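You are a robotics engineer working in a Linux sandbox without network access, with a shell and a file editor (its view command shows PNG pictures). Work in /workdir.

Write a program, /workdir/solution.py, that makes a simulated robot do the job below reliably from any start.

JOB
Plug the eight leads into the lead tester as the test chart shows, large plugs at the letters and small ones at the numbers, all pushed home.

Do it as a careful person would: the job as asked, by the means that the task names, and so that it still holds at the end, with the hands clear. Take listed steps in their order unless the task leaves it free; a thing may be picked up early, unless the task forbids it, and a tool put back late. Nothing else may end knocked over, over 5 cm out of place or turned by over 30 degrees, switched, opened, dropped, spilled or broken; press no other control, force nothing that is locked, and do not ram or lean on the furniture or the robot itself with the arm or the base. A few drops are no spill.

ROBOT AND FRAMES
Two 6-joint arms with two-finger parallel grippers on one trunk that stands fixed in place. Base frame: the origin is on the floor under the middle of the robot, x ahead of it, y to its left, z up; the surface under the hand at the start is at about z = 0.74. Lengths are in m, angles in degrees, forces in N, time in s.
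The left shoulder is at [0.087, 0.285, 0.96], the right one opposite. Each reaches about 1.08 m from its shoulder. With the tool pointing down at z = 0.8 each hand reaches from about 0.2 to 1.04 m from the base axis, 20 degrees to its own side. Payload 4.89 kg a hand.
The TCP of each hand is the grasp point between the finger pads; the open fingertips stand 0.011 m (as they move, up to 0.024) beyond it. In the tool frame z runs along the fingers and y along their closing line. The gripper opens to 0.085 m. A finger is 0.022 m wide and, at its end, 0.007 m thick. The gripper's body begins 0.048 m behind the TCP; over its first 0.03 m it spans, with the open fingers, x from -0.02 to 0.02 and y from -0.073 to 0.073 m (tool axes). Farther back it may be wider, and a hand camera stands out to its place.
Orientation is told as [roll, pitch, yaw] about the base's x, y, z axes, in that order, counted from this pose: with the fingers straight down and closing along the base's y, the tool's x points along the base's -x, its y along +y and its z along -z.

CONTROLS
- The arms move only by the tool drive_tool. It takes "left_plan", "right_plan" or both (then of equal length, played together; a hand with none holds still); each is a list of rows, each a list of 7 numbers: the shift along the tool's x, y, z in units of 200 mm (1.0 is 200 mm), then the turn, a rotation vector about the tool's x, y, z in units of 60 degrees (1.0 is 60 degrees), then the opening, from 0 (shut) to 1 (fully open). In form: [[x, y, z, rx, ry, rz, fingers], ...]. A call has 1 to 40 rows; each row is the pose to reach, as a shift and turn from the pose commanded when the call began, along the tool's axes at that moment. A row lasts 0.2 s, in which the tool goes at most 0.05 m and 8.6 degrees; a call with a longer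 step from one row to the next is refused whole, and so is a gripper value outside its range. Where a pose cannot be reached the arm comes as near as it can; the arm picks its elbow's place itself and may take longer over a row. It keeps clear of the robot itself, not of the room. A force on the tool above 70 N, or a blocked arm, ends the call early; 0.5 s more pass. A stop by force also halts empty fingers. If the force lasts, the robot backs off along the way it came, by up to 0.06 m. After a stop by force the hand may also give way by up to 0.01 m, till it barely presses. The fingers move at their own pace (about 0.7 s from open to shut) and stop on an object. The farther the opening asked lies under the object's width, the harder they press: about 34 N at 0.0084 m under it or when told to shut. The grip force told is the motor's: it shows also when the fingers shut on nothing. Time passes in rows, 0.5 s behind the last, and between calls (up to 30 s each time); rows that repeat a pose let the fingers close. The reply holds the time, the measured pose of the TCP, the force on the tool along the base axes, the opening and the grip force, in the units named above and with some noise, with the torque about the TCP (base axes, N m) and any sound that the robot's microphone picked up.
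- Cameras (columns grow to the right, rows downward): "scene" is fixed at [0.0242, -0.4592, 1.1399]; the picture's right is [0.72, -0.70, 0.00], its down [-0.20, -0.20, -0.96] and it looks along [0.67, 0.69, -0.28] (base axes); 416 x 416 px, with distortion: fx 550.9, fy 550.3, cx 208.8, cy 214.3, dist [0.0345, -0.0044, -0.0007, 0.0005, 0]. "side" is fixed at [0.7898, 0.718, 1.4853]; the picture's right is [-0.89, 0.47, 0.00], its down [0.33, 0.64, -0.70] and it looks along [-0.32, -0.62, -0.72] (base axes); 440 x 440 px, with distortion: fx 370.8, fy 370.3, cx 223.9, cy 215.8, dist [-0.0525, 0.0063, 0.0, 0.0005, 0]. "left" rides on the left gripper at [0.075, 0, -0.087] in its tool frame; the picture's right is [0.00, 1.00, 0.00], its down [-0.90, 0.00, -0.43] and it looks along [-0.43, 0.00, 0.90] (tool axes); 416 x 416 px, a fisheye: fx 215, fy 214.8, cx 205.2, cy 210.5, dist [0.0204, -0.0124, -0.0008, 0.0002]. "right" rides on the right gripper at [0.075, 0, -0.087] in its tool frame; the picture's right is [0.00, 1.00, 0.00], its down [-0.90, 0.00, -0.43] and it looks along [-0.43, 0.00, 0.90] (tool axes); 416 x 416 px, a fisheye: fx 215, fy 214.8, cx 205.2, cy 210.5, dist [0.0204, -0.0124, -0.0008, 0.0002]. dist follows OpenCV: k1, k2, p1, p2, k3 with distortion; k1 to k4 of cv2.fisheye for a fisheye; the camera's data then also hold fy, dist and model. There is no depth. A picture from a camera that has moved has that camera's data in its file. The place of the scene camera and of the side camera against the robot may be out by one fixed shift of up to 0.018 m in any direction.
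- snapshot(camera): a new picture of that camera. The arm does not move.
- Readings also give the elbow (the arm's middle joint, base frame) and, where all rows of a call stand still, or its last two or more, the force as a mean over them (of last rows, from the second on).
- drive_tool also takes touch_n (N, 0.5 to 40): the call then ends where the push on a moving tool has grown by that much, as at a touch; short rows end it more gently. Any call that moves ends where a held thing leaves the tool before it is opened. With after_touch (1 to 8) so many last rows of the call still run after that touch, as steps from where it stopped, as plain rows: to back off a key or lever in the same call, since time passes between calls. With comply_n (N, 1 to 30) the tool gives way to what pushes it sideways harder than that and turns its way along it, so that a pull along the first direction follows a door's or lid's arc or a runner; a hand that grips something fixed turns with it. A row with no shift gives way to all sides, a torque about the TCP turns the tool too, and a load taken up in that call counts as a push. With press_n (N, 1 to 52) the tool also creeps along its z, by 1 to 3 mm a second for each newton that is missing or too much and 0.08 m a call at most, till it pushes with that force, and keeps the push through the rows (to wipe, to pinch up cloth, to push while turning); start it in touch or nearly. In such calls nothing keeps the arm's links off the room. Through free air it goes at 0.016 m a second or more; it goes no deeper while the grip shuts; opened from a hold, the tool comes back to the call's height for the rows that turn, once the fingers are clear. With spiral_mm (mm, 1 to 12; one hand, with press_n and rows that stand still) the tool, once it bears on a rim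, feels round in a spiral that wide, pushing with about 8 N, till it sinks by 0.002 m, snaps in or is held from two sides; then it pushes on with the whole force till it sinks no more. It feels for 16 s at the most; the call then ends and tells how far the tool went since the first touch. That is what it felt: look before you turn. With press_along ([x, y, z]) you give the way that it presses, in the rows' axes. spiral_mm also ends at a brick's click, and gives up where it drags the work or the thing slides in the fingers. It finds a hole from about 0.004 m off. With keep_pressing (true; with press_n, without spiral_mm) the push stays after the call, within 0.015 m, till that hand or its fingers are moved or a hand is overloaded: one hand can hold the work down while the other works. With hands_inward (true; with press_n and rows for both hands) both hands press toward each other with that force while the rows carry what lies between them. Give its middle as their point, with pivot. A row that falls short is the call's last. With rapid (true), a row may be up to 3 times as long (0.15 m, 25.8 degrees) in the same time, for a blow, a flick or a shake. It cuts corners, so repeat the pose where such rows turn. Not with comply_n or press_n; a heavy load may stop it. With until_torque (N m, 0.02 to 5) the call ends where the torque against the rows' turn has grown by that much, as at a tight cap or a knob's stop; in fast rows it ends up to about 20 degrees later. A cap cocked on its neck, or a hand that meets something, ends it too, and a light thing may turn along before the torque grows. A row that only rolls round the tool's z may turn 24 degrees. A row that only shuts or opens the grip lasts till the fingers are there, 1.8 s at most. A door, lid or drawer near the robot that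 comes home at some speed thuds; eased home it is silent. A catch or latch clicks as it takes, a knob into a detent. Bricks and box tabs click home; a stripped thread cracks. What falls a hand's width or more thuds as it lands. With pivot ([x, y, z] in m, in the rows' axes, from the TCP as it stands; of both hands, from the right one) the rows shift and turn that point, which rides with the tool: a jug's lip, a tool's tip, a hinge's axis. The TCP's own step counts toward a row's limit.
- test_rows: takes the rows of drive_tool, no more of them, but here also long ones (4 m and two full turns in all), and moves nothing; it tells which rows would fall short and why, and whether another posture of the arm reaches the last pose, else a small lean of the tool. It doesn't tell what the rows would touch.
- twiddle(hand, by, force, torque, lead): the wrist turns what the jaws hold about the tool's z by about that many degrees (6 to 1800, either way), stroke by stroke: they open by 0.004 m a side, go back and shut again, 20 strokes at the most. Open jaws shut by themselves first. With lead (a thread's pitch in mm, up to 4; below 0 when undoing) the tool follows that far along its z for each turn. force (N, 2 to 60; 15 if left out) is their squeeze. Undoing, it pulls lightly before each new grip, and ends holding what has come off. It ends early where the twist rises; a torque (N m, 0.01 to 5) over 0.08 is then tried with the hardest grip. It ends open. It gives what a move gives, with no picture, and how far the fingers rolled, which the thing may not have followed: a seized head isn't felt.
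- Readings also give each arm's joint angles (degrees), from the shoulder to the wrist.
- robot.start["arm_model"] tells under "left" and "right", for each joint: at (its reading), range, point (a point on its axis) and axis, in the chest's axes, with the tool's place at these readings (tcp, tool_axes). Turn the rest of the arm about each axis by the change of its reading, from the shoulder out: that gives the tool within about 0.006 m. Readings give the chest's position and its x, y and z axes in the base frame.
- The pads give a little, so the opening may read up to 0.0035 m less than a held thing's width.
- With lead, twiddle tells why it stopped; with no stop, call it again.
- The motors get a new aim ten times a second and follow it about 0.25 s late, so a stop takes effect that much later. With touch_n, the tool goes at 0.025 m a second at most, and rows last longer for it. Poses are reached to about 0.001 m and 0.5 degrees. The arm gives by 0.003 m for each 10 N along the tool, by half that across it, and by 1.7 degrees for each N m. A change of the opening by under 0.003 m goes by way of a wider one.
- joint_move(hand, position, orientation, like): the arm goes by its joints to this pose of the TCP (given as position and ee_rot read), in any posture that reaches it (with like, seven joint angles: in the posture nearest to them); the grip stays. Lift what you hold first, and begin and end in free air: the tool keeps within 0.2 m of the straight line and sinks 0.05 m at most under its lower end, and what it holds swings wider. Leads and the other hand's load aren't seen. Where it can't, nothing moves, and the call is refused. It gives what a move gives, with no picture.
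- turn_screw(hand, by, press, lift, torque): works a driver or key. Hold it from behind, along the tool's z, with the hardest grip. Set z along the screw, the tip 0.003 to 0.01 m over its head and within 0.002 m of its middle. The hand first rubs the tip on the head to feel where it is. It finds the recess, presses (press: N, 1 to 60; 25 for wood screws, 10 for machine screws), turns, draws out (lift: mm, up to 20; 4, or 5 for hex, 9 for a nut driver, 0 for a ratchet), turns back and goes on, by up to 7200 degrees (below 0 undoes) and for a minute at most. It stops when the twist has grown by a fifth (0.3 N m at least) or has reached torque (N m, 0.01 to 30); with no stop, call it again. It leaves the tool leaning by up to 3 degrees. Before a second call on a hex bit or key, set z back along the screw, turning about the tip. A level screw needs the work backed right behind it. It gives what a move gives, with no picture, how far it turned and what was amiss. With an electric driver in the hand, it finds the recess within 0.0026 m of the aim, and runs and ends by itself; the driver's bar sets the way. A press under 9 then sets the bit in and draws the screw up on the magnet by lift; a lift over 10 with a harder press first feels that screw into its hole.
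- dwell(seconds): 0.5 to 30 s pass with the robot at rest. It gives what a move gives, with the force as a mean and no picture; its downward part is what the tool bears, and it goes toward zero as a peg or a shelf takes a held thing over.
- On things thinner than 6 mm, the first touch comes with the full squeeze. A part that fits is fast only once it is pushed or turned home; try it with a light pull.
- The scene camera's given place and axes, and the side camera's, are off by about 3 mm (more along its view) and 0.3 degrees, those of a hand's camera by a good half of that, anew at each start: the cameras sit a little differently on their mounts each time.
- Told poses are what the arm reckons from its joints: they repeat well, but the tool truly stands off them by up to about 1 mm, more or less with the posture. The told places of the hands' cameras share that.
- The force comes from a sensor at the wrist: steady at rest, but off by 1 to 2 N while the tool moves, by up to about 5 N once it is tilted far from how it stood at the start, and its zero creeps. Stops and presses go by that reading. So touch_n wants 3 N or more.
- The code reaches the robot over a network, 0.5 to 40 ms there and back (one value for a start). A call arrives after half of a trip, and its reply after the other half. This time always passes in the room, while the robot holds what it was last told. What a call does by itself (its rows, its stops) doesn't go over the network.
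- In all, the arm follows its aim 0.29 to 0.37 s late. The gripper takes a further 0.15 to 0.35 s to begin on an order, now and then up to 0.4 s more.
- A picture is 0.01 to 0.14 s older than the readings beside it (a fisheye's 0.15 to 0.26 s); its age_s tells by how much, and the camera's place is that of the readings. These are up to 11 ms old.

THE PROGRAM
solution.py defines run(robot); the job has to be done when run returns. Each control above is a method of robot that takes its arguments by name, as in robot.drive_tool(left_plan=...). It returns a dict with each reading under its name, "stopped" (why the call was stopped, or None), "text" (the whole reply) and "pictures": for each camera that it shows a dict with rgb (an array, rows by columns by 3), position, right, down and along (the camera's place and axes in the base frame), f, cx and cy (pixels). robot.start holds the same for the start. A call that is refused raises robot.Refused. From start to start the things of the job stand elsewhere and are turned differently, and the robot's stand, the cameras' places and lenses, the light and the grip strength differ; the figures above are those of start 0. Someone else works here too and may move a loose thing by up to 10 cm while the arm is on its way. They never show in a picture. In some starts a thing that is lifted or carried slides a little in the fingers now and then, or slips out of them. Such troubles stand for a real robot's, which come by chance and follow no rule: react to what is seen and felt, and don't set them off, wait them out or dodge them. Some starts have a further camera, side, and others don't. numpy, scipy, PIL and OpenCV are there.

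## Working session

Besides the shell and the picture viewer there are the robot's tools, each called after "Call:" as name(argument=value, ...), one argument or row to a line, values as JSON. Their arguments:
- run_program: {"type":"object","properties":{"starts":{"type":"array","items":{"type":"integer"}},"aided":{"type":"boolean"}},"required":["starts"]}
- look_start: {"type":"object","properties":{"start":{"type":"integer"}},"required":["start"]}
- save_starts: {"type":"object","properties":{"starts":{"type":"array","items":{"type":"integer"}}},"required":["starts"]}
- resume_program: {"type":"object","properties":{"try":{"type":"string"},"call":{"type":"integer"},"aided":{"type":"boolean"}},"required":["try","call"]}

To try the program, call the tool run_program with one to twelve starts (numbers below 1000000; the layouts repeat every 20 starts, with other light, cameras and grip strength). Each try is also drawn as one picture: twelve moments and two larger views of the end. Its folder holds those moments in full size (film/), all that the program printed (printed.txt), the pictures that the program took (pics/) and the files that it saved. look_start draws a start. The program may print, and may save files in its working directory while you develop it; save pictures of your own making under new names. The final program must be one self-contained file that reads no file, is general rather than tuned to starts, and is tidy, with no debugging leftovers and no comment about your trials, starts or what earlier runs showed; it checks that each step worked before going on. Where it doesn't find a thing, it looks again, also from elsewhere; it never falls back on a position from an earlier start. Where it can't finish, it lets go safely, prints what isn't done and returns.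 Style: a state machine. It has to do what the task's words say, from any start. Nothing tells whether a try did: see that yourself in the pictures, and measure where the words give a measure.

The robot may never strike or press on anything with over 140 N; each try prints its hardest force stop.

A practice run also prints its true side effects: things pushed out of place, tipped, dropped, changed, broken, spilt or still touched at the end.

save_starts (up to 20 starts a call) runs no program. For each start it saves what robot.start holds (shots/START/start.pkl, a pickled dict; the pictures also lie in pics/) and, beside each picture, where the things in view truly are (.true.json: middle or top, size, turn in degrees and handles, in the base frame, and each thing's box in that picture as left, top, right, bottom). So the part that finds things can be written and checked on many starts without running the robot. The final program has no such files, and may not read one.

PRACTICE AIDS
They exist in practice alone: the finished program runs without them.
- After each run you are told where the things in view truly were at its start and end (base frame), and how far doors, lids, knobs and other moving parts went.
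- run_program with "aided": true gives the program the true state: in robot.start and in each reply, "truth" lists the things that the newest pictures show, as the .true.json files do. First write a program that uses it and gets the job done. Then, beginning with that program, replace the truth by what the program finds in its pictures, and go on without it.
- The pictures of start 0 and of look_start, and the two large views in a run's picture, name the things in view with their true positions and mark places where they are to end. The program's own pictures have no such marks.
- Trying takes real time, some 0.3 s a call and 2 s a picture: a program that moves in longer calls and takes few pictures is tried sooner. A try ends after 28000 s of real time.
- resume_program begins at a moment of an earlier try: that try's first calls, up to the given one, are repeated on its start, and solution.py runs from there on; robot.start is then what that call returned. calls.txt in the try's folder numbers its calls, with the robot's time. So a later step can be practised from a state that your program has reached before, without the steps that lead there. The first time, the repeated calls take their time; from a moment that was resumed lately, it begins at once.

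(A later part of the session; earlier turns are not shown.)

```bash
cd /workdir; cat src/f_job.py
```

```text
# ---------------------------------------------------------------- the job

CLEAR = TABLE + 0.16                # an empty hand passes over the tester and the leads at this height
HANGING = 0.34                      # a plug held this high over the table has its whole lead in the air
GRIP = {"large": np.array([-0.004, 0, 0.0215]), "small": np.array([-0.003, 0, 0.023])}     # the TCP in a plug's frame
SNAG = 6                            # newtons at which a lift or a descent is given up
PUSH = 15
ATTEMPTS = 4


class Job:
    """The state machine. Each state is a method that returns the next one."""

    def __init__(self, robot):
        self.robot = robot
        self.hands = [Hand(robot, "left"), Hand(robot, "right")]
        self.hand = self.hands[0]
        self.tester = self.sockets = self.ground = None
        self.seen = {}                              # the loose plugs, by (lead, kind)
        self.seated = []
        self.attempts = collections.Counter()
        self.lead = self.kind = self.lane = self.plug = self.pick = None
        DEBUG['state'] = lambda: dict(mount={h.side: h.mount for h in self.hands}, tester=self.tester and (self.tester.origin, self.tester.yaw), key=self.key, white=self.hand.white, colours=self.hand.colours)

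    def run(self):
        state = self.start
        while state:
            dbg('==', state.__name__, self.key)
            state = state()

    @property
    def key(self):
        return self.lead, self.kind

    def may_try(self, what):
        self.attempts[what] += 1
        return self.attempts[what] <= ATTEMPTS

    def seat(self, lead, kind, back=0.0):
        """The frame of a plug that is home in its socket, or so far short of it."""
        place = socket_place(kind, self.sockets[kind][lead]) - [BODY[kind][0] / 2 + back, 0, 0]
        return Frame(self.tester.world(place), self.tester.axes)

    def gate(self, lead, kind):
        """The frame of a plug that stands just before its socket."""
        return self.seat(lead, kind, NOSE[kind][0] + 0.007)

    def holding(self, point, yaw, pitch=0.0):
        """The hand's pose that puts the held plug's middle at this point."""
        return np.array([*(point + turned(yaw, pitch) @ GRIP[self.kind]), yaw, pitch, 0.0])

    def holds(self):
        return abs(self.hand.width - BODY[self.kind][1]) < 0.002

    # ---- moving and looking

    def use(self, hand):
        if hand is not self.hand:
            self.park(self.hand)
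            self.hand = hand

    def park(self, hand):
        if hand.aim[2] < CLEAR - 0.02:
            hand.move([*hand.aim[:2], CLEAR, *hand.aim[3:]])
        hand.move([0.5, hand.sign * 0.62, 1.2, 0])

    def hands_by_turn(self):
        return sorted(self.hands, key=lambda hand: hand is not self.hand)

    def travel(self, pose, **options):
        hand = self.hand
        top = max(CLEAR, min(hand.aim[2], pose[2]))
        path = []
        if hand.aim[2] < top - 0.02:
            path.append([*hand.aim[:2], top, *hand.aim[3:]])
        if pose[2] < top - 0.02:
            path.append([*pose[:2], top, *pose[3:]])
        return hand.move(*path, pose, **options)

    def look_from(self, point, yaw, pitch=0.0):
        self.travel(pose_for_camera(point, yaw, pitch), opening=FULL_OPENING, rest=2)
        return self.hand.look()

    def look_over(self, point):
        """Looks down on the table round a point and notes the plugs there. Returns their keys."""
        point = np.array([min(point[0], self.tester.origin[0] - 0.02), point[1], TABLE + 0.25])
        while not any(hand.reaches(pose_for_camera(point, 0)) for hand in self.hands):
            point[:2] += 0.05 * (self.tester.at(-0.15) - point)[:2]
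        self.use(next(hand for hand in self.hands_by_turn() if hand.reaches(pose_for_camera(point, 0))))
        sight = Sight(self.look_from(point, 0), self.hand.white)
        self.ground.update(sight)
        noted = set()
        for key, plug in find_plugs(sight, self.tester, self.hand.colours).items():
            rivals = [other for other, old in self.seen.items()
                      if other == key or np.linalg.norm(old.pose[:3] - plug.pose[:3]) < 0.012]
            surest = max((self.seen[other].likeness for other in rivals), default=0)
            if key not in self.seated and plug.likeness > min(surest, DISTINCT):
                self.seen = {other: old for other, old in self.seen.items() if other not in rivals} | {key: plug}
                noted.add(key)
        return noted

    def viewpoints(self):
        """Points over which the table in front of the tester and beside it is seen, the likeliest first."""
        return [self.tester.origin + [x, y, 0] for x, y in (
            (-0.04, 0.25), (-0.2, 0.17), (-0.16, -0.03), (-0.2, -0.23), (-0.03, -0.27),
            (-0.08, -0.14), (-0.08, 0.1), (-0.28, 0.26), (-0.3, 0.0), (-0.27, -0.35), (-0.1, -0.38))]

    # ---- states: getting to know the place

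    def start(self):
        spotted = (spot_tester(View(self.robot.start["pictures"][hand.side], hand.mount)) for hand in self.hands)
        self.tester = next(filter(None, spotted), None)
        self.use(self.hands[1])
        return self.find_tester

    def find_tester(self):
        places = [(self.tester.at(-0.08, 0, 0.36), self.tester.yaw)] if self.tester else []
        places += [(np.array([x, y, TABLE + 0.4]), 0) for x in (0.42, 0.52) for y in (0.1, -0.1, 0.3)]
        for point, yaw in places:
            spotted = self.hand.reaches(pose_for_camera(point, yaw)) and spot_tester(self.look_from(point, yaw))
            if spotted:
                self.tester = spotted
                return self.measure_tester
        return self.finish

    def measure_tester(self):
        sightings = []
        for ahead, left, up, yaw, pitch in [(-0.12, 0.10, 0.18, -45, -15), (-0.12, -0.10, 0.18, 45, -15),
                                            (-0.16, 0, 0.17, 0, -30)]:
            view = self.look_from(self.tester.at(ahead, left, up), self.tester.yaw + yaw, pitch)
            sightings.append((view, spot_marks(view, self.tester)))
        fit = fit_tester(sightings, self.tester, self.hand.mount)
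        if fit is None:
            return self.find_tester if self.may_try("tester") else self.finish
        self.tester, self.hand.mount = fit
        return self.study_chart if self.hand.white is None else self.survey

    def study_chart(self):
        """Each hand reads the chart with its own camera; two readings have to agree."""
        for ahead, left, up in [(-0.14, 0, 0.29), (-0.18, 0.06, 0.27), (-0.18, -0.06, 0.31), (-0.11, 0, 0.33)]:
            reading = read_chart(self.look_from(self.tester.at(ahead, left, up), 0, -62), self.tester)
            dbg('CHART', reading and (reading[0].round(), reading[2]))
            if reading is None:
                continue
            earlier = self.sockets
            self.hand.white, self.hand.colours, self.sockets = reading
            if earlier is None:
                self.use(self.hands[0])
                return self.find_tester
            if earlier == self.sockets:
                return self.survey
        return self.finish

    def survey(self):
        self.ground, self.seen = Ground(self.tester), {}
        for count, point in enumerate(self.viewpoints(), 1):
            self.look_over(point)
            distinct = [key for key, plug in self.seen.items() if plug.likeness > DISTINCT]
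            if count >= 5 and len(distinct + self.seated) == 2 * SOCKETS:
                break
        for key in distinct:
            self.ground.on_table += list(loose_wire([self.seen[key]]) if not self.seated else [self.seen[key].pose[:3]])
        _pk.dump((self.tester.origin, self.tester.yaw, {k: p.pose for k, p in self.seen.items()}, self.ground.taken), open('survey.pkl', 'wb'))  # dbg(
        print(len(distinct), end=' ')  # dbg(
        return self.choose

    # ---- states: one plug

    def choose(self):
        """The large plugs go in first. Then the small ones, the last laid first, since it lies on top."""
        def due(key):
            return key not in self.seated and self.attempts[key] < ATTEMPTS

        gates = {lead: self.gate(lead, "large") for lead in range(SOCKETS) if due((lead, "large"))}
        small = [lead for lead, kind in reversed(self.seated) if kind == "large" and due((lead, "small"))]
        if gates:
            if self.kind:
                for left in (0.13, -0.13):
                    self.look_over(self.tester.at(-0.17, left))
            handicaps = {lead: 4 * self.attempts[lead, "large"] + 8 * ((lead, "large") not in self.seen) for lead in gates}
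            self.lead, self.lane = plan_lanes(self.tester, gates, self.seen, self.ground, handicaps)
            self.kind = "large"
        elif small:
            self.lead, self.kind = min(small, key=lambda lead: self.attempts[lead, "small"]), "small"
        else:
            return self.finish
        self.attempts[self.key] += 1
        print(f'\n{"ROYGBUPK"[self.lead]}{self.kind[0]}', end=' ')  # dbg(
        return self.find_plug

    def find_plug(self):
        places = self.viewpoints()
        if self.key in self.seen:
            places.insert(0, self.seen.pop(self.key).frame.at(-0.02) - [0.02, 0, 0])
        elif self.kind == "small":
            places.insert(0, self.seat(self.lead, "large", 0.18).origin)
        for place in places:
            if self.key in self.look_over(place):
                return self.inspect
        print("unfound", end=' ')  # dbg(
        return self.choose

    def inspect(self):
        plug = self.seen[self.key]
        turn = wrap(plug.pose[3] - self.tester.yaw + 60) - 60
        top = TABLE + (HANGING if self.kind == "large" else 0.15) + GRIP[self.kind][2]
        for yaw, hand in itertools.product(self.tester.yaw + np.array([turn, turn - math.copysign(360, turn)]),
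                                           self.hands_by_turn()):
            if hand.reaches(np.array([*plug.pose[:2], top, yaw])):
                break
        else:
            print("out of reach", end=' ')  # dbg(
            return self.choose
        self.use(hand)
        frame, patches = Frame(plug.pose[:3], turned(yaw)), []
        for left in (0.055, -0.055):
            pose = [*frame.at(0.025, left, 0.12), yaw]
            self.travel(pose, opening=FULL_OPENING, rest=2) if not patches else hand.move(pose, rest=2)
            patches.append(Patch(Sight(hand.look(), hand.white), frame.origin))
        self.plug = plug = Plug(self.kind, [*frame.origin, yaw, 0, 0], patches, [0.005, 0.005, 0.003, 15, 15, 8])
        dbg('    fit', plug.pose[:3].round(4), plug.pose[3:].round(), round(plug.likeness, 3), plug.colour.round(2))
        print(*(self.tester.local(plug.pose[:3]) * 1000).round().astype(int), '|', *(plug.pose[3:] - [self.tester.yaw, 0, 0]).round().astype(int), round(plug.likeness, 2), end=' ')  # dbg(
        if plug.likeness < 0.8 or lead_of(plug.colour, hand.colours) != self.lead:
            print("doubt", end=' ')  # dbg(
            return self.choose
        self.seen[self.key] = plug
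        return self.grasp

    def grasp(self):
        hand, (length, width, height) = self.hand, BODY[self.kind]
        point, (yaw, pitch, _) = self.plug.pose[:3].copy(), self.plug.pose[3:]
        if point[2] < TABLE + height / 2 + 0.003 and abs(pitch) < 7:
            point[2], pitch = TABLE + height / 2, 0.0
        point[2] = max(point[2], TABLE + height / 2 + length / 2 * math.sin(math.radians(abs(pitch))))
        self.pick = pose = self.holding(point, yaw, pitch)
        hand.move(pose + [0, 0, 0.1, 0, 0, 0], opening=width + 0.007, rest=3)
        hand.move(pose + [0, 0, 0.03, 0, 0, 0])
        hand.move(pose, touch_n=4, step=0.005)
        if hand.pose[2] > pose[2] + 0.0025:
            print("blocked", round((hand.pose[2] - pose[2]) * 1000), end=' ')  # dbg(
            return self.let_go
        hand.move(opening=width - 0.003)
        print('w', hand.width, end=' ')  # dbg(
        if not -0.001 < hand.width - width < 0.00045:
            return self.let_go
        hand.move(opening=0)
        return self.lift

    def lift(self):
        """A large plug goes up till its whole lead hangs; a small one rises toward its socket, where its wire is slack."""
        hand = self.hand
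        top = np.array([*hand.aim[:2], TABLE + HANGING + GRIP["large"][2], hand.aim[3], 0, 0])
        path = [top]
        if self.kind == "small":
            way = self.seat(self.lead, "large").origin - hand.aim[:3]
            top[:3] = *(hand.aim[:3] + 0.45 * way)[:2], TABLE + 0.17
            path.insert(0, hand.aim + [0, 0, 0.04, 0, 0, 0])
        if hand.move(*path, step=0.01, touch_n=SNAG) and self.holds():
            self.seen = {key: plug for key, plug in self.seen.items() if key[0] != self.lead}
            return self.lay if self.kind == "large" else self.carry
        print("snag", hand.force.round(), round(hand.pose[2] - TABLE, 2), end=' ')  # dbg(
        return self.put_back

    def lay(self):
        """Lowers the hanging lead along its lane, so that the small plug lands on free table."""
        hand, (angle, length) = self.hand, self.lane
        lane = Frame([*self.gate(*self.key).origin[:2], TABLE], turned(self.tester.yaw + angle))
        print(f'lane {angle} {length} c{DEBUG["plan"][1]:.1f} ->', *(self.tester.local(laid_wire(self.gate(*self.key), *self.lane)[-1])[:2] * 1000).round().astype(int), end=' ')  # dbg(
        start = 0.135 - length / 0.7
        hand.move(self.holding(lane.at(start, 0.008, HANGING), lane.yaw), step=0.03, rest=3)
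        hand.look()  # dbg(
        if self.holds():
            hand.move(*(self.holding(lane.at(*place), lane.yaw)
                        for place in ((start, 0.008, 0.26), (start + 0.02, 0.008, 0.21), (0, 0, 0.125))),
                      self.holding(lane.at(0, 0, 0.1), self.tester.yaw), step=0.02)
        return self.present if self.holds() else self.let_go

    def carry(self):
        hand, gate = self.hand, self.gate(*self.key)
        hand.move(self.holding(gate.at(-0.06, 0, 0.08), self.tester.yaw), self.holding(gate.at(0, 0, 0.045), self.tester.yaw), step=0.02)
        return self.present if self.holds() else self.let_go

    def present(self):
        hand = self.hand
        pose = self.holding(self.gate(*self.key).origin, self.tester.yaw)
        hand.move(pose, step=0.006, touch_n=SNAG, rest=2)
        if hand.pose[2] > pose[2] + 0.003:
            print("gate blocked", round((hand.pose[2] - pose[2]) * 1000), end=' ')  # dbg(
            return self.put_down
        view = hand.look()
        label = spot_label(view, self.tester, self.kind, self.sockets[self.kind][self.lead])
        dbg('    label', label if label is None else (label - view.project(self.tester.world(label_place(self.kind, self.sockets[self.kind][self.lead])))).round(1))
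        return self.insert if self.holds() else self.let_go

    def insert(self):
        hand, ahead = self.hand, self.tester.axes[:, 0]
        home = self.holding(self.seat(*self.key).origin, self.tester.yaw)
        for spiral in (6, 12):
            hand.move(self.holding(self.seat(*self.key, NOSE[self.kind][0] + 0.003).origin, self.tester.yaw), step=0.005)
            hand.feel_in(PUSH, spiral)
            print('[', *((hand.pose - home)[:3] @ self.tester.axes * 1000).round(1), hand.heard, ']', end=' ')  # dbg(
            if "snap" in hand.heard:
                self.seated.append(self.key)
                return self.let_go
            if not self.holds():
                return self.let_go
        hand.move(self.holding(self.gate(*self.key).origin, self.tester.yaw), step=0.005)
        return self.put_down

    def put_down(self):
        """Finds a place for a plug that wouldn't go in."""
        hand = self.hand
        hand.move([*hand.aim[:2], TABLE + 0.13, hand.aim[3]], step=0.02)
        if self.kind == "large":
            spots = self.gate(*self.key).at(np.linspace(-0.12, -0.06, 7)[:, None], span(0.06, 0.01)[None]).reshape(-1, 3)
            spot = spots[np.argmax(self.ground.room(spots))]
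            self.pick = self.holding([*spot[:2], TABLE + BODY["large"][2] / 2], self.tester.yaw)
        hand.move([*(hand.aim[:2] + self.pick[:2]) / 2, TABLE + 0.13, self.pick[3]], step=0.02)
        return self.put_back

    def put_back(self):
        if self.holds():
            self.hand.move(self.pick + [0, 0, 0.035, 0, 0, 0], step=0.02)
            self.hand.move(self.pick, step=0.005, touch_n=4)
        return self.let_go

    def let_go(self):
        hand = self.hand
        if not self.holds(): print('w', hand.width, end=' ')  # dbg(
        hand.move(opening=BODY[self.kind][1] + 0.008)
        hand.move([*hand.aim[:2], max(hand.aim[2], CLEAR), hand.aim[3]], step=0.025)
        return self.choose

    def finish(self):
        self.look_from(self.tester.at(-0.14, 0, 0.25), self.tester.yaw, -20)
        self.park(self.hand)
        print("\n", len(self.seated), "done")


def run(robot):
    robot = Logged(robot)  # dbg(
    Job(robot).run()
```

Call:
run_program(
  starts=[45,46,47,51,56,41],
)

```text
start 45: the program ran to its end; ended at 826 s after 415 calls; force stops 0; side effects: none; picture: runs/016_start45/film.png
truly, at the start (base frame, m): red test lead middle [0.524, 0.378, 0.743]; red lead large plug middle [0.627, 0.371, 0.747], turned -101.0 degrees; red lead small plug middle [0.573, 0.35, 0.746], turned -101.0 degrees; orange test lead middle [0.563, -0.083, 0.743]; orange lead large plug middle [0.663, -0.061, 0.747], turned -84.0 degrees; orange lead small plug middle [0.618, -0.096, 0.746], turned -84.0 degrees; yellow test lead middle [0.447, 0.171, 0.743]; yellow lead large plug middle [0.541, 0.213, 0.747], turned -72.0 degrees; yellow lead small plug middle [0.503, 0.169, 0.746], turned -72.0 degrees; green test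 lead middle [0.443, 0.077, 0.744]; green lead large plug middle [0.519, 0.009, 0.747], turned -135.0 degrees; green lead small plug middle [0.469, 0.032, 0.746], turned -132.0 degrees; blue test lead middle [0.471, 0.459, 0.743]; blue lead large plug middle [0.567, 0.425, 0.747], turned -116.0 degrees; blue lead small plug middle [0.51, 0.42, 0.746], turned -116.0 degrees; purple test lead middle [0.47, 0.096, 0.744]
truly, at the end (base frame, m): red test lead middle [0.571, 0.278, 0.783]; red lead large plug middle [0.62, 0.222, 0.761], turned -83.0 degrees; red lead small plug middle [0.644, 0.301, 0.808], turned -81.0 degrees; orange test lead middle [0.59, 0.168, 0.778]; orange lead large plug middle [0.637, 0.109, 0.761], turned -83.0 degrees; orange lead small plug middle [0.661, 0.189, 0.807], turned -82.0 degrees; yellow test lead middle [0.563, 0.237, 0.791]; yellow lead large plug middle [0.609, 0.296, 0.761], turned -83.0 degrees; yellow lead small plug middle [0.655, 0.226, 0.808], turned -81.0 degrees; green test lead middle [0.598, 0.089, 0.78]; green lead large plug middle [0.649, 0.033, 0.761], turned -82.0 degrees; green lead small plug middle [0.672, 0.113, 0.808], turned -81.0 degrees; blue test lead middle [0.584, 0.242, 0.78]; blue lead large plug middle [0.615, 0.259, 0.761], turned -83.0 degrees; blue lead small plug middle [0.649, 0.263, 0.807], turned -81.0 degrees; purple test lead middle [0.445, 0.036, 0.754]
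16 
Yl -93 61 7 | 10 -1 -1 0.97 w 0.0199 lane -24 0.185 c2.1 -> -211 182 [ 1.5 -0.0 1.3 snap ] 
Gl -145 -137 7 | -53 -1 -2 0.97 w 0.0199 lane 24 0.2 c0.2 -> -207 -228 [ 1.4 0.0 -0.5 snap ] 
Kl -116 141 7 | 14 -3 -1 0.97 w 0.0199 lane -8 0.2 c0.0 -> -231 23 [ 1.4 0.1 0.8 snap ] 
Ul -123 -56 9 | 26 -5 24 0.95 w 0.0168 w 0.0168 
Rl 16 204 8 | -20 0 -2 0.98 w 0.0199 lane -24 0.2 c0.2 -> -225 112 [ 1.8 0.4 0.0 snap ] 
Bl -34 267 7 | -34 0 -3 0.97 w 0.0199 lane -64 0.2 c1.6 -> -155 257 [ 1.7 0.1 0.3 snap ] 
Ol -13 -229 8 | -2 0 -2 0.97 w 0.0199 lane -8 0.2 c0.8 -> -231 -53 [ 1.1 -0.3 0.4 snap ] 
Pl -137 -296 8 | 0 0 -2 0.97 w 0.0199 lane 64 0.17 c1.2 -> -102 -249 [ 0.5 0.5 1.1 snap ] 
Ul -124 -55 10 | 25 -6 24 0.95 w 0.0168 w 0.0168 
Ul -124 -53 9 | 24 -5 23 0.95 w 0.0171 w 0.0171 
Ul -124 -54 8 | 23 -3 10 0.92 w 0.0171 w 0.0171 
Ps -99 -221 6 | -47 -1 -2 0.98 w 0.0147 [ 1.4 -0.6 0.3 snap ] 
Os -226 -50 6 | -133 1 0 0.99 w 0.0147 [ 2.3 0.1 0.8 snap ] 
Bs -152 268 6 | 150 1 3 0.98 w 0.015 [ 1.4 0.0 0.7 snap ] 
Rs -215 125 6 | -154 -1 -1 0.99 w 0.015 [ 3.3 -0.2 1.1 snap ] 
Ks -228 31 6 | -135 -3 0 0.99 w 0.0147 [ 2.6 0.5 0.6 snap ] 
Gs -207 -215 6 | -104 -1 -2 0.99 w 0.0147 [ 2.6 -0.1 1.1 snap ] 
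Ys -212 192 6 | -150 -1 0 0.99 w 0.0147 [ 3.1 0.5 0.0 snap ] 
 14 done

start 46: the program ran to its end; ended at 795 s after 386 calls; force stops 0; side effects: none; picture: runs/016_start46/film.png
truly, at the start (base frame, m): red test lead middle [0.479, 0.325, 0.743]; red lead large plug middle [0.58, 0.342, 0.747], turned -87.0 degrees; red lead small plug middle [0.532, 0.309, 0.746], turned -87.0 degrees; orange test lead middle [0.576, -0.106, 0.748]; orange lead large plug middle [0.669, -0.149, 0.747], turned -123.0 degrees; orange lead small plug middle [0.612, -0.148, 0.746], turned -123.0 degrees; yellow test lead middle [0.494, 0.205, 0.743]; yellow lead large plug middle [0.594, 0.185, 0.747], turned -107.0 degrees; yellow lead small plug middle [0.539, 0.171, 0.746], turned -107.0 degrees; green test lead middle [0.512, 0.016, 0.743]; green lead large plug middle [0.612, 0.035, 0.747], turned -86.0 degrees; green lead small plug middle [0.566, 0.002, 0.746], turned -86.0 degrees; blue test lead middle [0.44, 0.419, 0.743]; blue lead large plug middle [0.541, 0.406, 0.747], turned -104.0 degrees; blue lead small plug middle [0.486, 0.389, 0.746], turned -104.0 degrees; purple test lead middle [0.449, 0.063, 0.743]
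truly, at the end (base frame, m): red test lead middle [0.624, 0.275, 0.779]; red lead large plug middle [0.655, 0.206, 0.761], turned -94.0 degrees; red lead small plug middle [0.693, 0.28, 0.808], turned -91.0 degrees; orange test lead middle [0.616, 0.156, 0.787]; orange lead large plug middle [0.65, 0.092, 0.761], turned -94.0 degrees; orange lead small plug middle [0.688, 0.166, 0.807], turned -92.0 degrees; yellow test lead middle [0.602, 0.23, 0.782]; yellow lead large plug middle [0.658, 0.281, 0.761], turned -92.0 degrees; yellow lead small plug middle [0.69, 0.204, 0.808], turned -92.0 degrees; green test lead middle [0.609, 0.081, 0.778]; green lead large plug middle [0.648, 0.016, 0.761], turned -94.0 degrees; green lead small plug middle [0.686, 0.091, 0.807], turned -93.0 degrees; blue test lead middle [0.578, 0.325, 0.749]; blue lead large plug middle [0.656, 0.244, 0.761], turned -93.0 degrees; blue lead small plug middle [0.478, 0.367, 0.746], turned 90.0 degrees; purple test lead middle [0.598, 0.058, 0.783]
15 
Yl -73 33 7 | -15 0 -3 0.96 w 0.0201 lane 24 0.2 c10.9 -> -207 38 [ 1.3 0.5 0.3 snap ] 
Kl -74 117 8 | -3 -3 -2 0.97 w 0.0201 lane 8 0.2 c0.3 -> -225 -28 [ 1.2 0.3 0.8 snap ] 
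Ul -117 -59 7 | 14 0 -1 0.98 w 0.0201 lane 16 0.2 c0.6 -> -218 -91 [ 1.2 0.8 0.2 snap ] 
Gl -48 -116 7 | 7 0 -1 0.98 w 0.0201 lane 8 0.155 c0.5 -> -181 -174 [ 2.2 0.1 0.0 snap ] 
Rl -95 190 7 | 6 -1 -1 0.97 w 0.0201 lane -24 0.2 c0.1 -> -225 112 [ 0.8 0.3 0.3 snap ] 
Ol 18 -297 8 | -30 -1 -4 0.95 w 0.0201 lane 24 0.2 c1.8 -> -207 -152 [ 0.5 1.4 2.6 snap ] 
Bl -136 253 7 | -11 0 -2 0.97 w 0.0201 lane -40 0.2 c0.2 -> -205 198 [ -0.4 0.5 0.2 snap ] 
Pl -13 -223 7 | -5 0 -1 0.98 w 0.0201 lane 56 0.17 c1.2 -> -121 -239 [ 0.3 0.2 0.8 snap ] 
Ps -107 -223 6 | -55 0 -2 0.98 w 0.0153 [ 2.4 1.6 1.0 snap ] 
Bs out of reach 
Os -193 -143 7 | -100 0 0 0.99 w 0.0153 [ 2.2 0.4 -0.4 snap ] 
Rs -207 116 6 | -140 -1 -5 0.99 w 0.0153 [ 1.4 0.9 0.1 snap ] 
Gs -179 -189 6 | -91 -2 0 0.99 w 0.015 [ 2.5 0.7 -0.2 snap ] 
Us -206 -89 6 | -107 -2 1 0.99 w 0.015 [ 4.2 0.5 0.8 snap ] 
Ks -206 -12 6 | -110 -1 1 0.99 w 0.015 [ 2.8 0.5 1.0 snap ] 
Ys -177 35 6 | -95 0 1 0.99 w 0.0153 [ 2.5 0.9 0.5 snap ] 
Bs out of reach 
Bs out of reach 
Bs out of reach 
 15 done

start 47: the program ran to its end; ended at 859 s after 428 calls; force stops 0; side effects: none; picture: runs/016_start47/film.png
truly, at the start (base frame, m): red test lead middle [0.508, 0.378, 0.743]; red lead large plug middle [0.605, 0.41, 0.747], turned -78.0 degrees; red lead small plug middle [0.563, 0.371, 0.746], turned -78.0 degrees; orange test lead middle [0.431, -0.069, 0.743]; orange lead large plug middle [0.53, -0.091, 0.747], turned -109.0 degrees; orange lead small plug middle [0.474, -0.103, 0.746], turned -109.0 degrees; yellow test lead middle [0.463, 0.21, 0.744]; yellow lead large plug middle [0.558, 0.17, 0.747], turned -120.0 degrees; yellow lead small plug middle [0.5, 0.169, 0.746], turned -117.0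 degrees; green test lead middle [0.509, -0.011, 0.743]; green lead large plug middle [0.582, 0.06, 0.747], turned -52.0 degrees; green lead small plug middle [0.562, 0.006, 0.746], turned -52.0 degrees; blue test lead middle [0.322, 0.36, 0.743]; blue lead large plug middle [0.424, 0.37, 0.747], turned -91.0 degrees; blue lead small plug middle [0.375, 0.341, 0.746], turned -91.0 degrees; purple test lead middle [0.447, 0.095, 0.743]
truly, at the end (base frame, m): red test lead middle [0.579, 0.226, 0.782]; red lead large plug middle [0.62, 0.163, 0.761], turned -90.0 degrees; red lead small plug middle [0.653, 0.239, 0.808], turned -88.0 degrees; orange test lead middle [0.581, 0.111, 0.785]; orange lead large plug middle [0.622, 0.049, 0.761], turned -89.0 degrees; orange lead small plug middle [0.656, 0.125, 0.807], turned -89.0 degrees; yellow test lead middle [0.501, 0.239, 0.749]; yellow lead large plug middle [0.618, 0.239, 0.761], turned -89.0 degrees; yellow lead small plug middle [0.461, 0.153, 0.748], turned 179.0 degrees; green test lead middle [0.575, 0.029, 0.777]; green lead large plug middle [0.623, -0.027, 0.761], turned -89.0 degrees; green lead small plug middle [0.657, 0.049, 0.808], turned -89.0 degrees; blue test lead middle [0.587, 0.187, 0.78]; blue lead large plug middle [0.619, 0.201, 0.761], turned -90.0 degrees; blue lead small plug middle [0.654, 0.201, 0.807], turned -88.0 degrees; purple test lead middle [0.573, 0.01, 0.779]
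16 
Gl -52 -45 7 | 37 0 -1 0.99 w 0.0201 lane -8 0.155 c1.7 -> -187 -136 [ -0.4 -0.5 2.3 snap ] 
Ul -86 10 7 | 4 0 -3 0.97 w 0.0201 lane 8 0.2 c0.5 -> -225 -66 [ 0.3 -0.1 0.3 snap ] 
Yl -74 66 8 | -31 -1 -3 0.97 w 0.0201 lane 24 0.2 c4.5 -> -207 38 [ 1.7 0.4 0.7 snap ] 
Kl -117 124 7 | 71 -1 0 0.99 w 0.0201 lane 0 0.2 c0.8 -> -230 -3 [ 0.3 0.1 0.8 snap ] 
Rl -22 305 8 | 11 -1 -2 0.97 w 0.0201 lane -32 0.2 c0.5 -> -216 136 [ 0.9 0.6 0.5 snap ] 
Ol -108 -195 7 | -19 0 -4 0.96 w 0.0201 lane 48 0.2 c1.4 -> -158 -211 [ 1.2 0.0 -0.4 snap ] 
Bl -203 269 8 | -1 2 -3 0.97 w 0.0201 lane -56 0.2 c0.5 -> -174 239 [ 1.6 0.1 0.6 snap ] 
Pl -190 -270 8 | -5 0 -5 0.95 w 0.0201 lane 40 0.2 c1.1 -> -177 -231 [ 0.4 0.1 -0.2 snap ] 
Ps -163 -214 6 | -81 -2 -5 0.97 w 0.0149 [ 0.3 0.0 0.9 snap ] 
Bs -157 255 6 | 159 1 2 0.99 w 0.0149 [ 0.2 -0.3 1.1 snap ] 
Os -134 -187 6 | -68 0 -4 0.98 w 0.0149 [ 2.3 -0.1 -0.2 snap ] 
Rs -211 155 7 | -167 5 -1 0.99 w 0.0152 [ 0.7 -0.3 0.5 snap ] 
Ks -199 65 7 | 93 -1 -3 0.67 doubt 
Ys -185 52 8 | -98 2 -8 0.72 doubt 
Us -214 -60 6 | -115 -2 1 0.99 w 0.0149 [ -0.6 -0.4 0.8 snap ] 
Gs -211 -159 6 | -114 -2 0 0.99 w 0.0152 [ 0.6 -0.3 0.3 snap ] 
Ks -191 78 7 | 86 -7 1 0.95 blocked 8 w 0.0221 
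Ys -179 51 8 | -99 0 -6 0.87 blocked 6 w 0.0221 
Ks -191 79 7 | 87 -9 0 0.97 blocked 8 w 0.0224 
Ys -177 50 8 | -97 1 -5 0.9 blocked 4 w 0.0224 
Ks -191 79 8 | 86 -9 2 0.98 blocked 7 w 0.0215 
Ys -171 49 9 | -92 1 -6 0.98 w 0.0168 
 14 done

start 51: the program ran to its end; ended at 1021 s after 499 calls; force stops 0; side effects: none; picture: runs/016_start51/film.png
truly, at the start (base frame, m): red test lead middle [0.52, 0.424, 0.743]; red lead large plug middle [0.623, 0.424, 0.747], turned -96.0 degrees; red lead small plug middle [0.571, 0.399, 0.746], turned -96.0 degrees; orange test lead middle [0.408, -0.103, 0.743]; orange lead large plug middle [0.51, -0.093, 0.747], turned -91.0 degrees; orange lead small plug middle [0.461, -0.122, 0.746], turned -91.0 degrees; yellow test lead middle [0.362, 0.135, 0.743]; yellow lead large plug middle [0.464, 0.133, 0.747], turned -97.0 degrees; yellow lead small plug middle [0.412, 0.109, 0.746], turned -97.0 degrees; green test lead middle [0.456, 0.021, 0.743]; green lead large plug middle [0.557, 0.035, 0.747], turned -90.0 degrees; green lead small plug middle [0.509, 0.005, 0.746], turned -90.0 degrees; blue test lead middle [0.42, 0.299, 0.744]; blue lead large plug middle [0.513, 0.345, 0.747], turned -68.0 degrees; blue lead small plug middle [0.475, 0.297, 0.746], turned -70.0 degrees; purple test lead middle [0.387, 0.064, 0.743]
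truly, at the end (base frame, m): red test lead middle [0.507, 0.219, 0.751]; red lead large plug middle [0.598, 0.159, 0.761], turned -86.0 degrees; red lead small plug middle [0.421, 0.187, 0.747], turned 141.0 degrees; orange test lead middle [0.562, 0.106, 0.786]; orange lead large plug middle [0.607, 0.046, 0.761], turned -88.0 degrees; orange lead small plug middle [0.636, 0.124, 0.807], turned -85.0 degrees; yellow test lead middle [0.566, 0.189, 0.782]; yellow lead large plug middle [0.592, 0.235, 0.761], turned -87.0 degrees; yellow lead small plug middle [0.633, 0.162, 0.808], turned -85.0 degrees; green test lead middle [0.568, 0.029, 0.777]; green lead large plug middle [0.613, -0.03, 0.761], turned -86.0 degrees; green lead small plug middle [0.642, 0.049, 0.807], turned -86.0 degrees; blue test lead middle [0.5, 0.25, 0.758]; blue lead large plug middle [0.595, 0.197, 0.761], turned -87.0 degrees; blue lead small plug middle [0.406, 0.283, 0.751], turned 138.0 degrees; purple test lead middle [0.558, 0.008, 0.785]
16 
Kl -60 137 7 | -23 -3 -1 0.97 w 0.0199 lane -32 0.2 c0.5 -> -216 98 [ 1.5 0.2 0.2 snap ] 
Bl -83 248 7 | 17 0 -1 0.98 w 0.0199 lane -40 0.2 c0.2 -> -205 198 [ 0.1 0.4 0.3 snap ] 
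Yl -148 41 7 | -12 0 -1 0.99 w 0.0199 lane -64 0.17 c0.6 -> -142 268 [ 1.0 -0.1 1.0 snap ] 
Ul -129 -21 7 | -6 0 -1 0.98 w 0.0199 lane -8 0.2 c1.5 -> -231 -15 [ 1.7 0.6 0.8 snap ] 
Gl -63 -64 7 | -4 0 -1 0.98 w 0.0199 lane -8 0.2 c0.9 -> -231 -129 [ 1.9 0.3 0.4 snap ] 
Rl 32 319 7 | -11 -1 -2 0.98 w 0.0199 lane -48 0.17 c1.4 -> -171 159 gate blocked 5 
Ol -120 -188 7 | -5 0 -2 0.96 w 0.0199 lane 64 0.2 c1.4 -> -115 -238 [ 1.3 0.1 0.3 snap ] 
Pl -90 -308 8 | -20 -1 -3 0.95 w 0.0199 lane 40 0.2 c0.4 -> -177 -231 [ 1.4 0.1 1.0 snap ] 
Rl -150 -11 7 | -45 -4 -2 0.97 w 0.0199 lane -8 0.17 c1.3 -> -202 56 [ 1.5 0.6 -0.5 snap ] 
Rs -186 121 13 | -146 -16 9 0.82 w 0.0156 
Ps -165 -210 6 | -83 -2 -3 0.97 w 0.0149 [ 1.1 0.1 -0.5 snap ] 
Os -104 -179 7 | -50 1 -2 0.98 w 0.0151 [ 0.5 0.6 0.8 snap ] 
Gs -217 -119 6 | -134 -2 0 0.99 w 0.0151 [ 1.3 0.4 0.3 snap ] 
Us -227 -7 5 | -136 -2 -1 0.99 w 0.0149 [ 1.6 -0.4 1.3 snap ] 
Ys -148 269 6 | 171 0 -1 0.99 w 0.0151 [ -0.7 0.2 1.2 snap ] 
Bs -198 208 5 | 183 -3 1 0.98 w 0.0151 [ 2.0 0.1 1.3  ] [ 1.9 0.2 1.5  ] 
Ks -208 107 7 | -166 1 -1 0.73 doubt 
Rs -187 98 8 | -134 3 1 0.89 blocked 7 w 0.0223 
Bs -196 196 8 | 134 14 -13 0.96 w 0.012 w 0.012 
Ks -209 107 5 | -166 -1 -1 0.75 doubt 
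Rs -188 97 6 | -134 2 1 0.9 blocked 7 w 0.0221 
Bs -196 196 8 | 134 15 -13 0.96 w 0.012 w 0.012 
Ks -209 107 5 | -167 -1 -1 0.74 doubt 
Rs -188 97 7 | -134 4 1 0.91 blocked 7 w 0.0221 
Bs -196 196 8 | 133 14 -10 0.96 w 0.012 w 0.012 
Ks -209 107 5 | -166 -2 -2 0.77 doubt 
 13 done

start 56: the program ran to its end; ended at 957 s after 497 calls; force stops 0; side effects: none; picture: runs/016_start56/film.png
truly, at the start (base frame, m): red test lead middle [0.412, 0.367, 0.743]; red lead large plug middle [0.508, 0.329, 0.747], turned -123.0 degrees; red lead small plug middle [0.45, 0.33, 0.746], turned -123.0 degrees; orange test lead middle [0.335, -0.107, 0.743]; orange lead large plug middle [0.42, -0.05, 0.747], turned -63.0 degrees; orange lead small plug middle [0.391, -0.099, 0.746], turned -63.0 degrees; yellow test lead middle [0.248, 0.14, 0.743]; yellow lead large plug middle [0.349, 0.129, 0.747], turned -103.0 degrees; yellow lead small plug middle [0.295, 0.11, 0.746], turned -103.0 degrees; green test lead middle [0.387, 0.004, 0.743]; green lead large plug middle [0.478, 0.051, 0.747], turned -69.0 degrees; green lead small plug middle [0.443, 0.005, 0.746], turned -69.0 degrees; blue test lead middle [0.259, 0.433, 0.743]; blue lead large plug middle [0.359, 0.411, 0.747], turned -109.0 degrees; blue lead small plug middle [0.303, 0.398, 0.746], turned -109.0 degrees; purple test lead middle [0.253, 0.047, 0.743]
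truly, at the end (base frame, m): red test lead middle [0.511, 0.169, 0.778]; red lead large plug middle [0.527, 0.138, 0.761], turned -95.0 degrees; red lead small plug middle [0.567, 0.211, 0.808], turned -93.0 degrees; orange test lead middle [0.486, 0.092, 0.783]; orange lead large plug middle [0.52, 0.025, 0.761], turned -95.0 degrees; orange lead small plug middle [0.56, 0.098, 0.808], turned -93.0 degrees; yellow test lead middle [0.471, 0.302, 0.752]; yellow lead large plug middle [0.532, 0.214, 0.761], turned -95.0 degrees; yellow lead small plug middle [0.383, 0.363, 0.749], turned 79.0 degrees; green test lead middle [0.473, 0.012, 0.777]; green lead large plug middle [0.515, -0.051, 0.761], turned -95.0 degrees; green lead small plug middle [0.555, 0.022, 0.807], turned -94.0 degrees; blue test lead middle [0.484, 0.266, 0.746]; blue lead large plug middle [0.53, 0.176, 0.761], turned -95.0 degrees; blue lead small plug middle [0.417, 0.356, 0.746], turned 54.0 degrees; purple test lead middle [0.466, -0.008, 0.784]
16 
Gl -57 -33 7 | 25 -1 0 0.98 w 0.0199 lane -8 0.155 c3.0 -> -187 -136 [ 1.5 0.2 1.2 snap ] 
Kl -73 114 7 | 9 -2 0 0.98 w 0.0199 lane -32 0.2 c0.5 -> -216 98 [ 1.3 -0.7 0.1 snap ] 
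Rl -45 246 7 | -29 0 0 0.98 w 0.0199 lane -48 0.2 c0.8 -> -191 181 [ 1.7 -0.0 0.1 snap ] 
Bl -200 317 7 | -15 1 -2 0.96 w 0.0199 lane -64 0.2 c1.0 -> -155 257 [ -0.2 0.0 0.7 snap ] 
Yl -190 35 7 | -9 0 0 0.98 w 0.0199 lane -48 0.2 c1.4 -> -191 257 [ 1.1 -0.6 1.4 snap ] 
Ul -181 -29 7 | 7 -1 0 0.98 w 0.0199 lane 0 0.2 c0.0 -> -230 -41 [ 1.5 -0.3 1.3 snap ] 
Ol -107 -138 7 | 32 0 0 0.97 w 0.0199 lane 0 0.17 c1.2 -> -200 -79 [ 2.0 -0.2 0.8 snap ] 
Pl -18 -214 8 | -11 0 -2 0.95 w 0.0199 lane 32 0.2 c0.7 -> -193 -211 [ 1.7 -0.3 0.7 snap ] 
Ps -183 -209 5 | -108 -1 2 0.99 w 0.0149 [ 2.0 -0.6 0.8 snap ] 
Os -199 -73 5 | -112 0 -2 0.99 w 0.0149 [ 1.7 0.0 0.8 snap ] 
Us -227 -32 5 | -129 -1 -2 0.99 w 0.0151 [ 0.9 -0.8 0.6 snap ] 
Ys -173 271 8 | 172 14 1 0.95 blocked 46 w 0.0216 
Bs unfound 
Rs -189 190 5 | 163 0 0 0.98 w 0.0149 [ -0.0 -0.6 1.4 snap ] 
Ks -208 111 4 | -166 -2 -1 0.98 w 0.0149 [ 2.7 -0.6 1.5 snap ] 
Gs -207 -147 5 | -116 -1 -1 0.99 w 0.0151 [ 1.7 -0.4 0.0 snap ] 
Ys -173 271 8 | 172 15 1 0.95 blocked 48 w 0.0221 
Bs unfound 
Ys -174 271 8 | 173 14 1 0.95 blocked 48 w 0.0221 
Bs unfound 
Ys -173 271 8 | 173 15 1 0.95 blocked 52 w 0.0223 
Bs unfound 
 14 done

start 41: the program ran to its end; ended at 847 s after 401 calls; force stops 0; side effects: none; picture: runs/016_start41/film.png
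truly, at the start (base frame, m): red test lead middle [0.586, 0.264, 0.743]; red lead large plug middle [0.685, 0.249, 0.747], turned -122.0 degrees; red lead small plug middle [0.627, 0.25, 0.746], turned -122.0 degrees; orange test lead middle [0.435, -0.187, 0.743]; orange lead large plug middle [0.536, -0.169, 0.747], turned -86.0 degrees; orange lead small plug middle [0.489, -0.202, 0.746], turned -86.0 degrees; yellow test lead middle [0.443, 0.067, 0.743]; yellow lead large plug middle [0.546, 0.065, 0.747], turned -97.0 degrees; yellow lead small plug middle [0.493, 0.042, 0.746], turned -97.0 degrees; green test lead middle [0.446, -0.089, 0.745]; green lead large plug middle [0.547, -0.103, 0.747], turned -101.0 degrees; green lead small plug middle [0.494, -0.119, 0.746], turned -104.0 degrees; blue test lead middle [0.497, 0.315, 0.743]; blue lead large plug middle [0.598, 0.3, 0.747], turned -105.0 degrees; blue lead small plug middle [0.543, 0.283, 0.746], turned -105.0 degrees; purple test lead middle [0.45, -0.041, 0.744]
truly, at the end (base frame, m): red test lead middle [0.611, 0.085, 0.765]; red lead large plug middle [0.631, 0.037, 0.761], turned -104.0 degrees; red lead small plug middle [0.682, 0.103, 0.807], turned -103.0 degrees; orange test lead middle [0.584, -0.003, 0.782]; orange lead large plug middle [0.607, -0.075, 0.761], turned -104.0 degrees; orange lead small plug middle [0.657, -0.009, 0.807], turned -102.0 degrees; yellow test lead middle [0.583, 0.074, 0.791]; yellow lead large plug middle [0.648, 0.111, 0.761], turned -104.0 degrees; yellow lead small plug middle [0.665, 0.029, 0.808], turned -102.0 degrees; green test lead middle [0.565, -0.078, 0.777]; green lead large plug middle [0.59, -0.149, 0.761], turned -104.0 degrees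; green lead small plug middle [0.641, -0.082, 0.808], turned -103.0 degrees; blue test lead middle [0.589, 0.088, 0.799]; blue lead large plug middle [0.639, 0.074, 0.761], turned -104.0 degrees; blue lead small plug middle [0.673, 0.065, 0.807], turned -101.0 degrees; purple test lead middle [0.549, -0.096, 0.781]
16 
Yl -101 67 8 | 6 1 -5 0.96 w 0.0199 lane -40 0.155 c2.8 -> -171 207 [ 2.1 0.1 1.3 snap ] 
Ul -85 -3 8 | 27 1 -4 0.97 w 0.0199 lane 0 0.155 c0.1 -> -185 -41 [ 1.8 -0.1 0.7 snap ] 
Gl -74 -75 8 | -41 -1 -6 0.95 w 0.0199 lane 0 0.17 c4.9 -> -200 -155 [ 2.8 -0.0 0.7 snap ] 
Kl -111 167 8 | 1 -2 -3 0.96 w 0.0199 lane -8 0.2 c0.0 -> -231 23 [ 2.6 0.3 0.7 snap ] 
Rl -7 276 8 | -20 -1 -5 0.96 w 0.0199 lane -24 0.2 c0.1 -> -225 112 [ 0.3 0.1 0.9 snap ] 
Ol -61 -164 9 | 17 1 -5 0.95 w 0.0199 lane 0 0.185 c0.3 -> -215 -79 [ 1.2 -0.1 0.5 snap ] 
Bl -103 307 8 | -2 1 -3 0.96 w 0.0199 lane -24 0.17 c1.8 -> -197 137 [ 1.4 0.3 0.9 snap ] 
Pl 91 -233 8 | -14 0 -5 0.95 w 0.0199 lane 40 0.2 c0.3 -> -177 -231 [ 6.7 0.3 -0.3 snap ] 
Ps -161 -215 7 | -80 -3 -3 0.98 w 0.0151 [ 2.4 -0.2 0.1 snap ] 
Bs -198 160 5 | -147 -2 0 0.99 w 0.0149 [ 2.3 -0.2 1.6 snap ] 
Os -205 -76 7 | -114 -2 0 0.99 w 0.0149 [ 2.5 0.3 0.2 snap ] 
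Rs -224 102 7 | 171 0 4 0.98 w 0.0151 [ 2.9 -0.8 0.0 snap ] 
Ks -231 24 6 | -135 -3 0 0.98 w 0.0149 [ 3.8 1.2 1.5 snap ] 
Gs -199 -159 7 | -109 -3 -1 0.98 w 0.0149 [ 3.0 0.3 0.3 snap ] 
Us -132 -114 7 | -68 -2 -5 0.97 w 0.0151 [ 3.5 -0.2 0.1 snap ] 
Ys -189 203 6 | -150 0 1 0.99 w 0.0151 [ 2.9 0.2 0.0 snap ] 
 16 done
```

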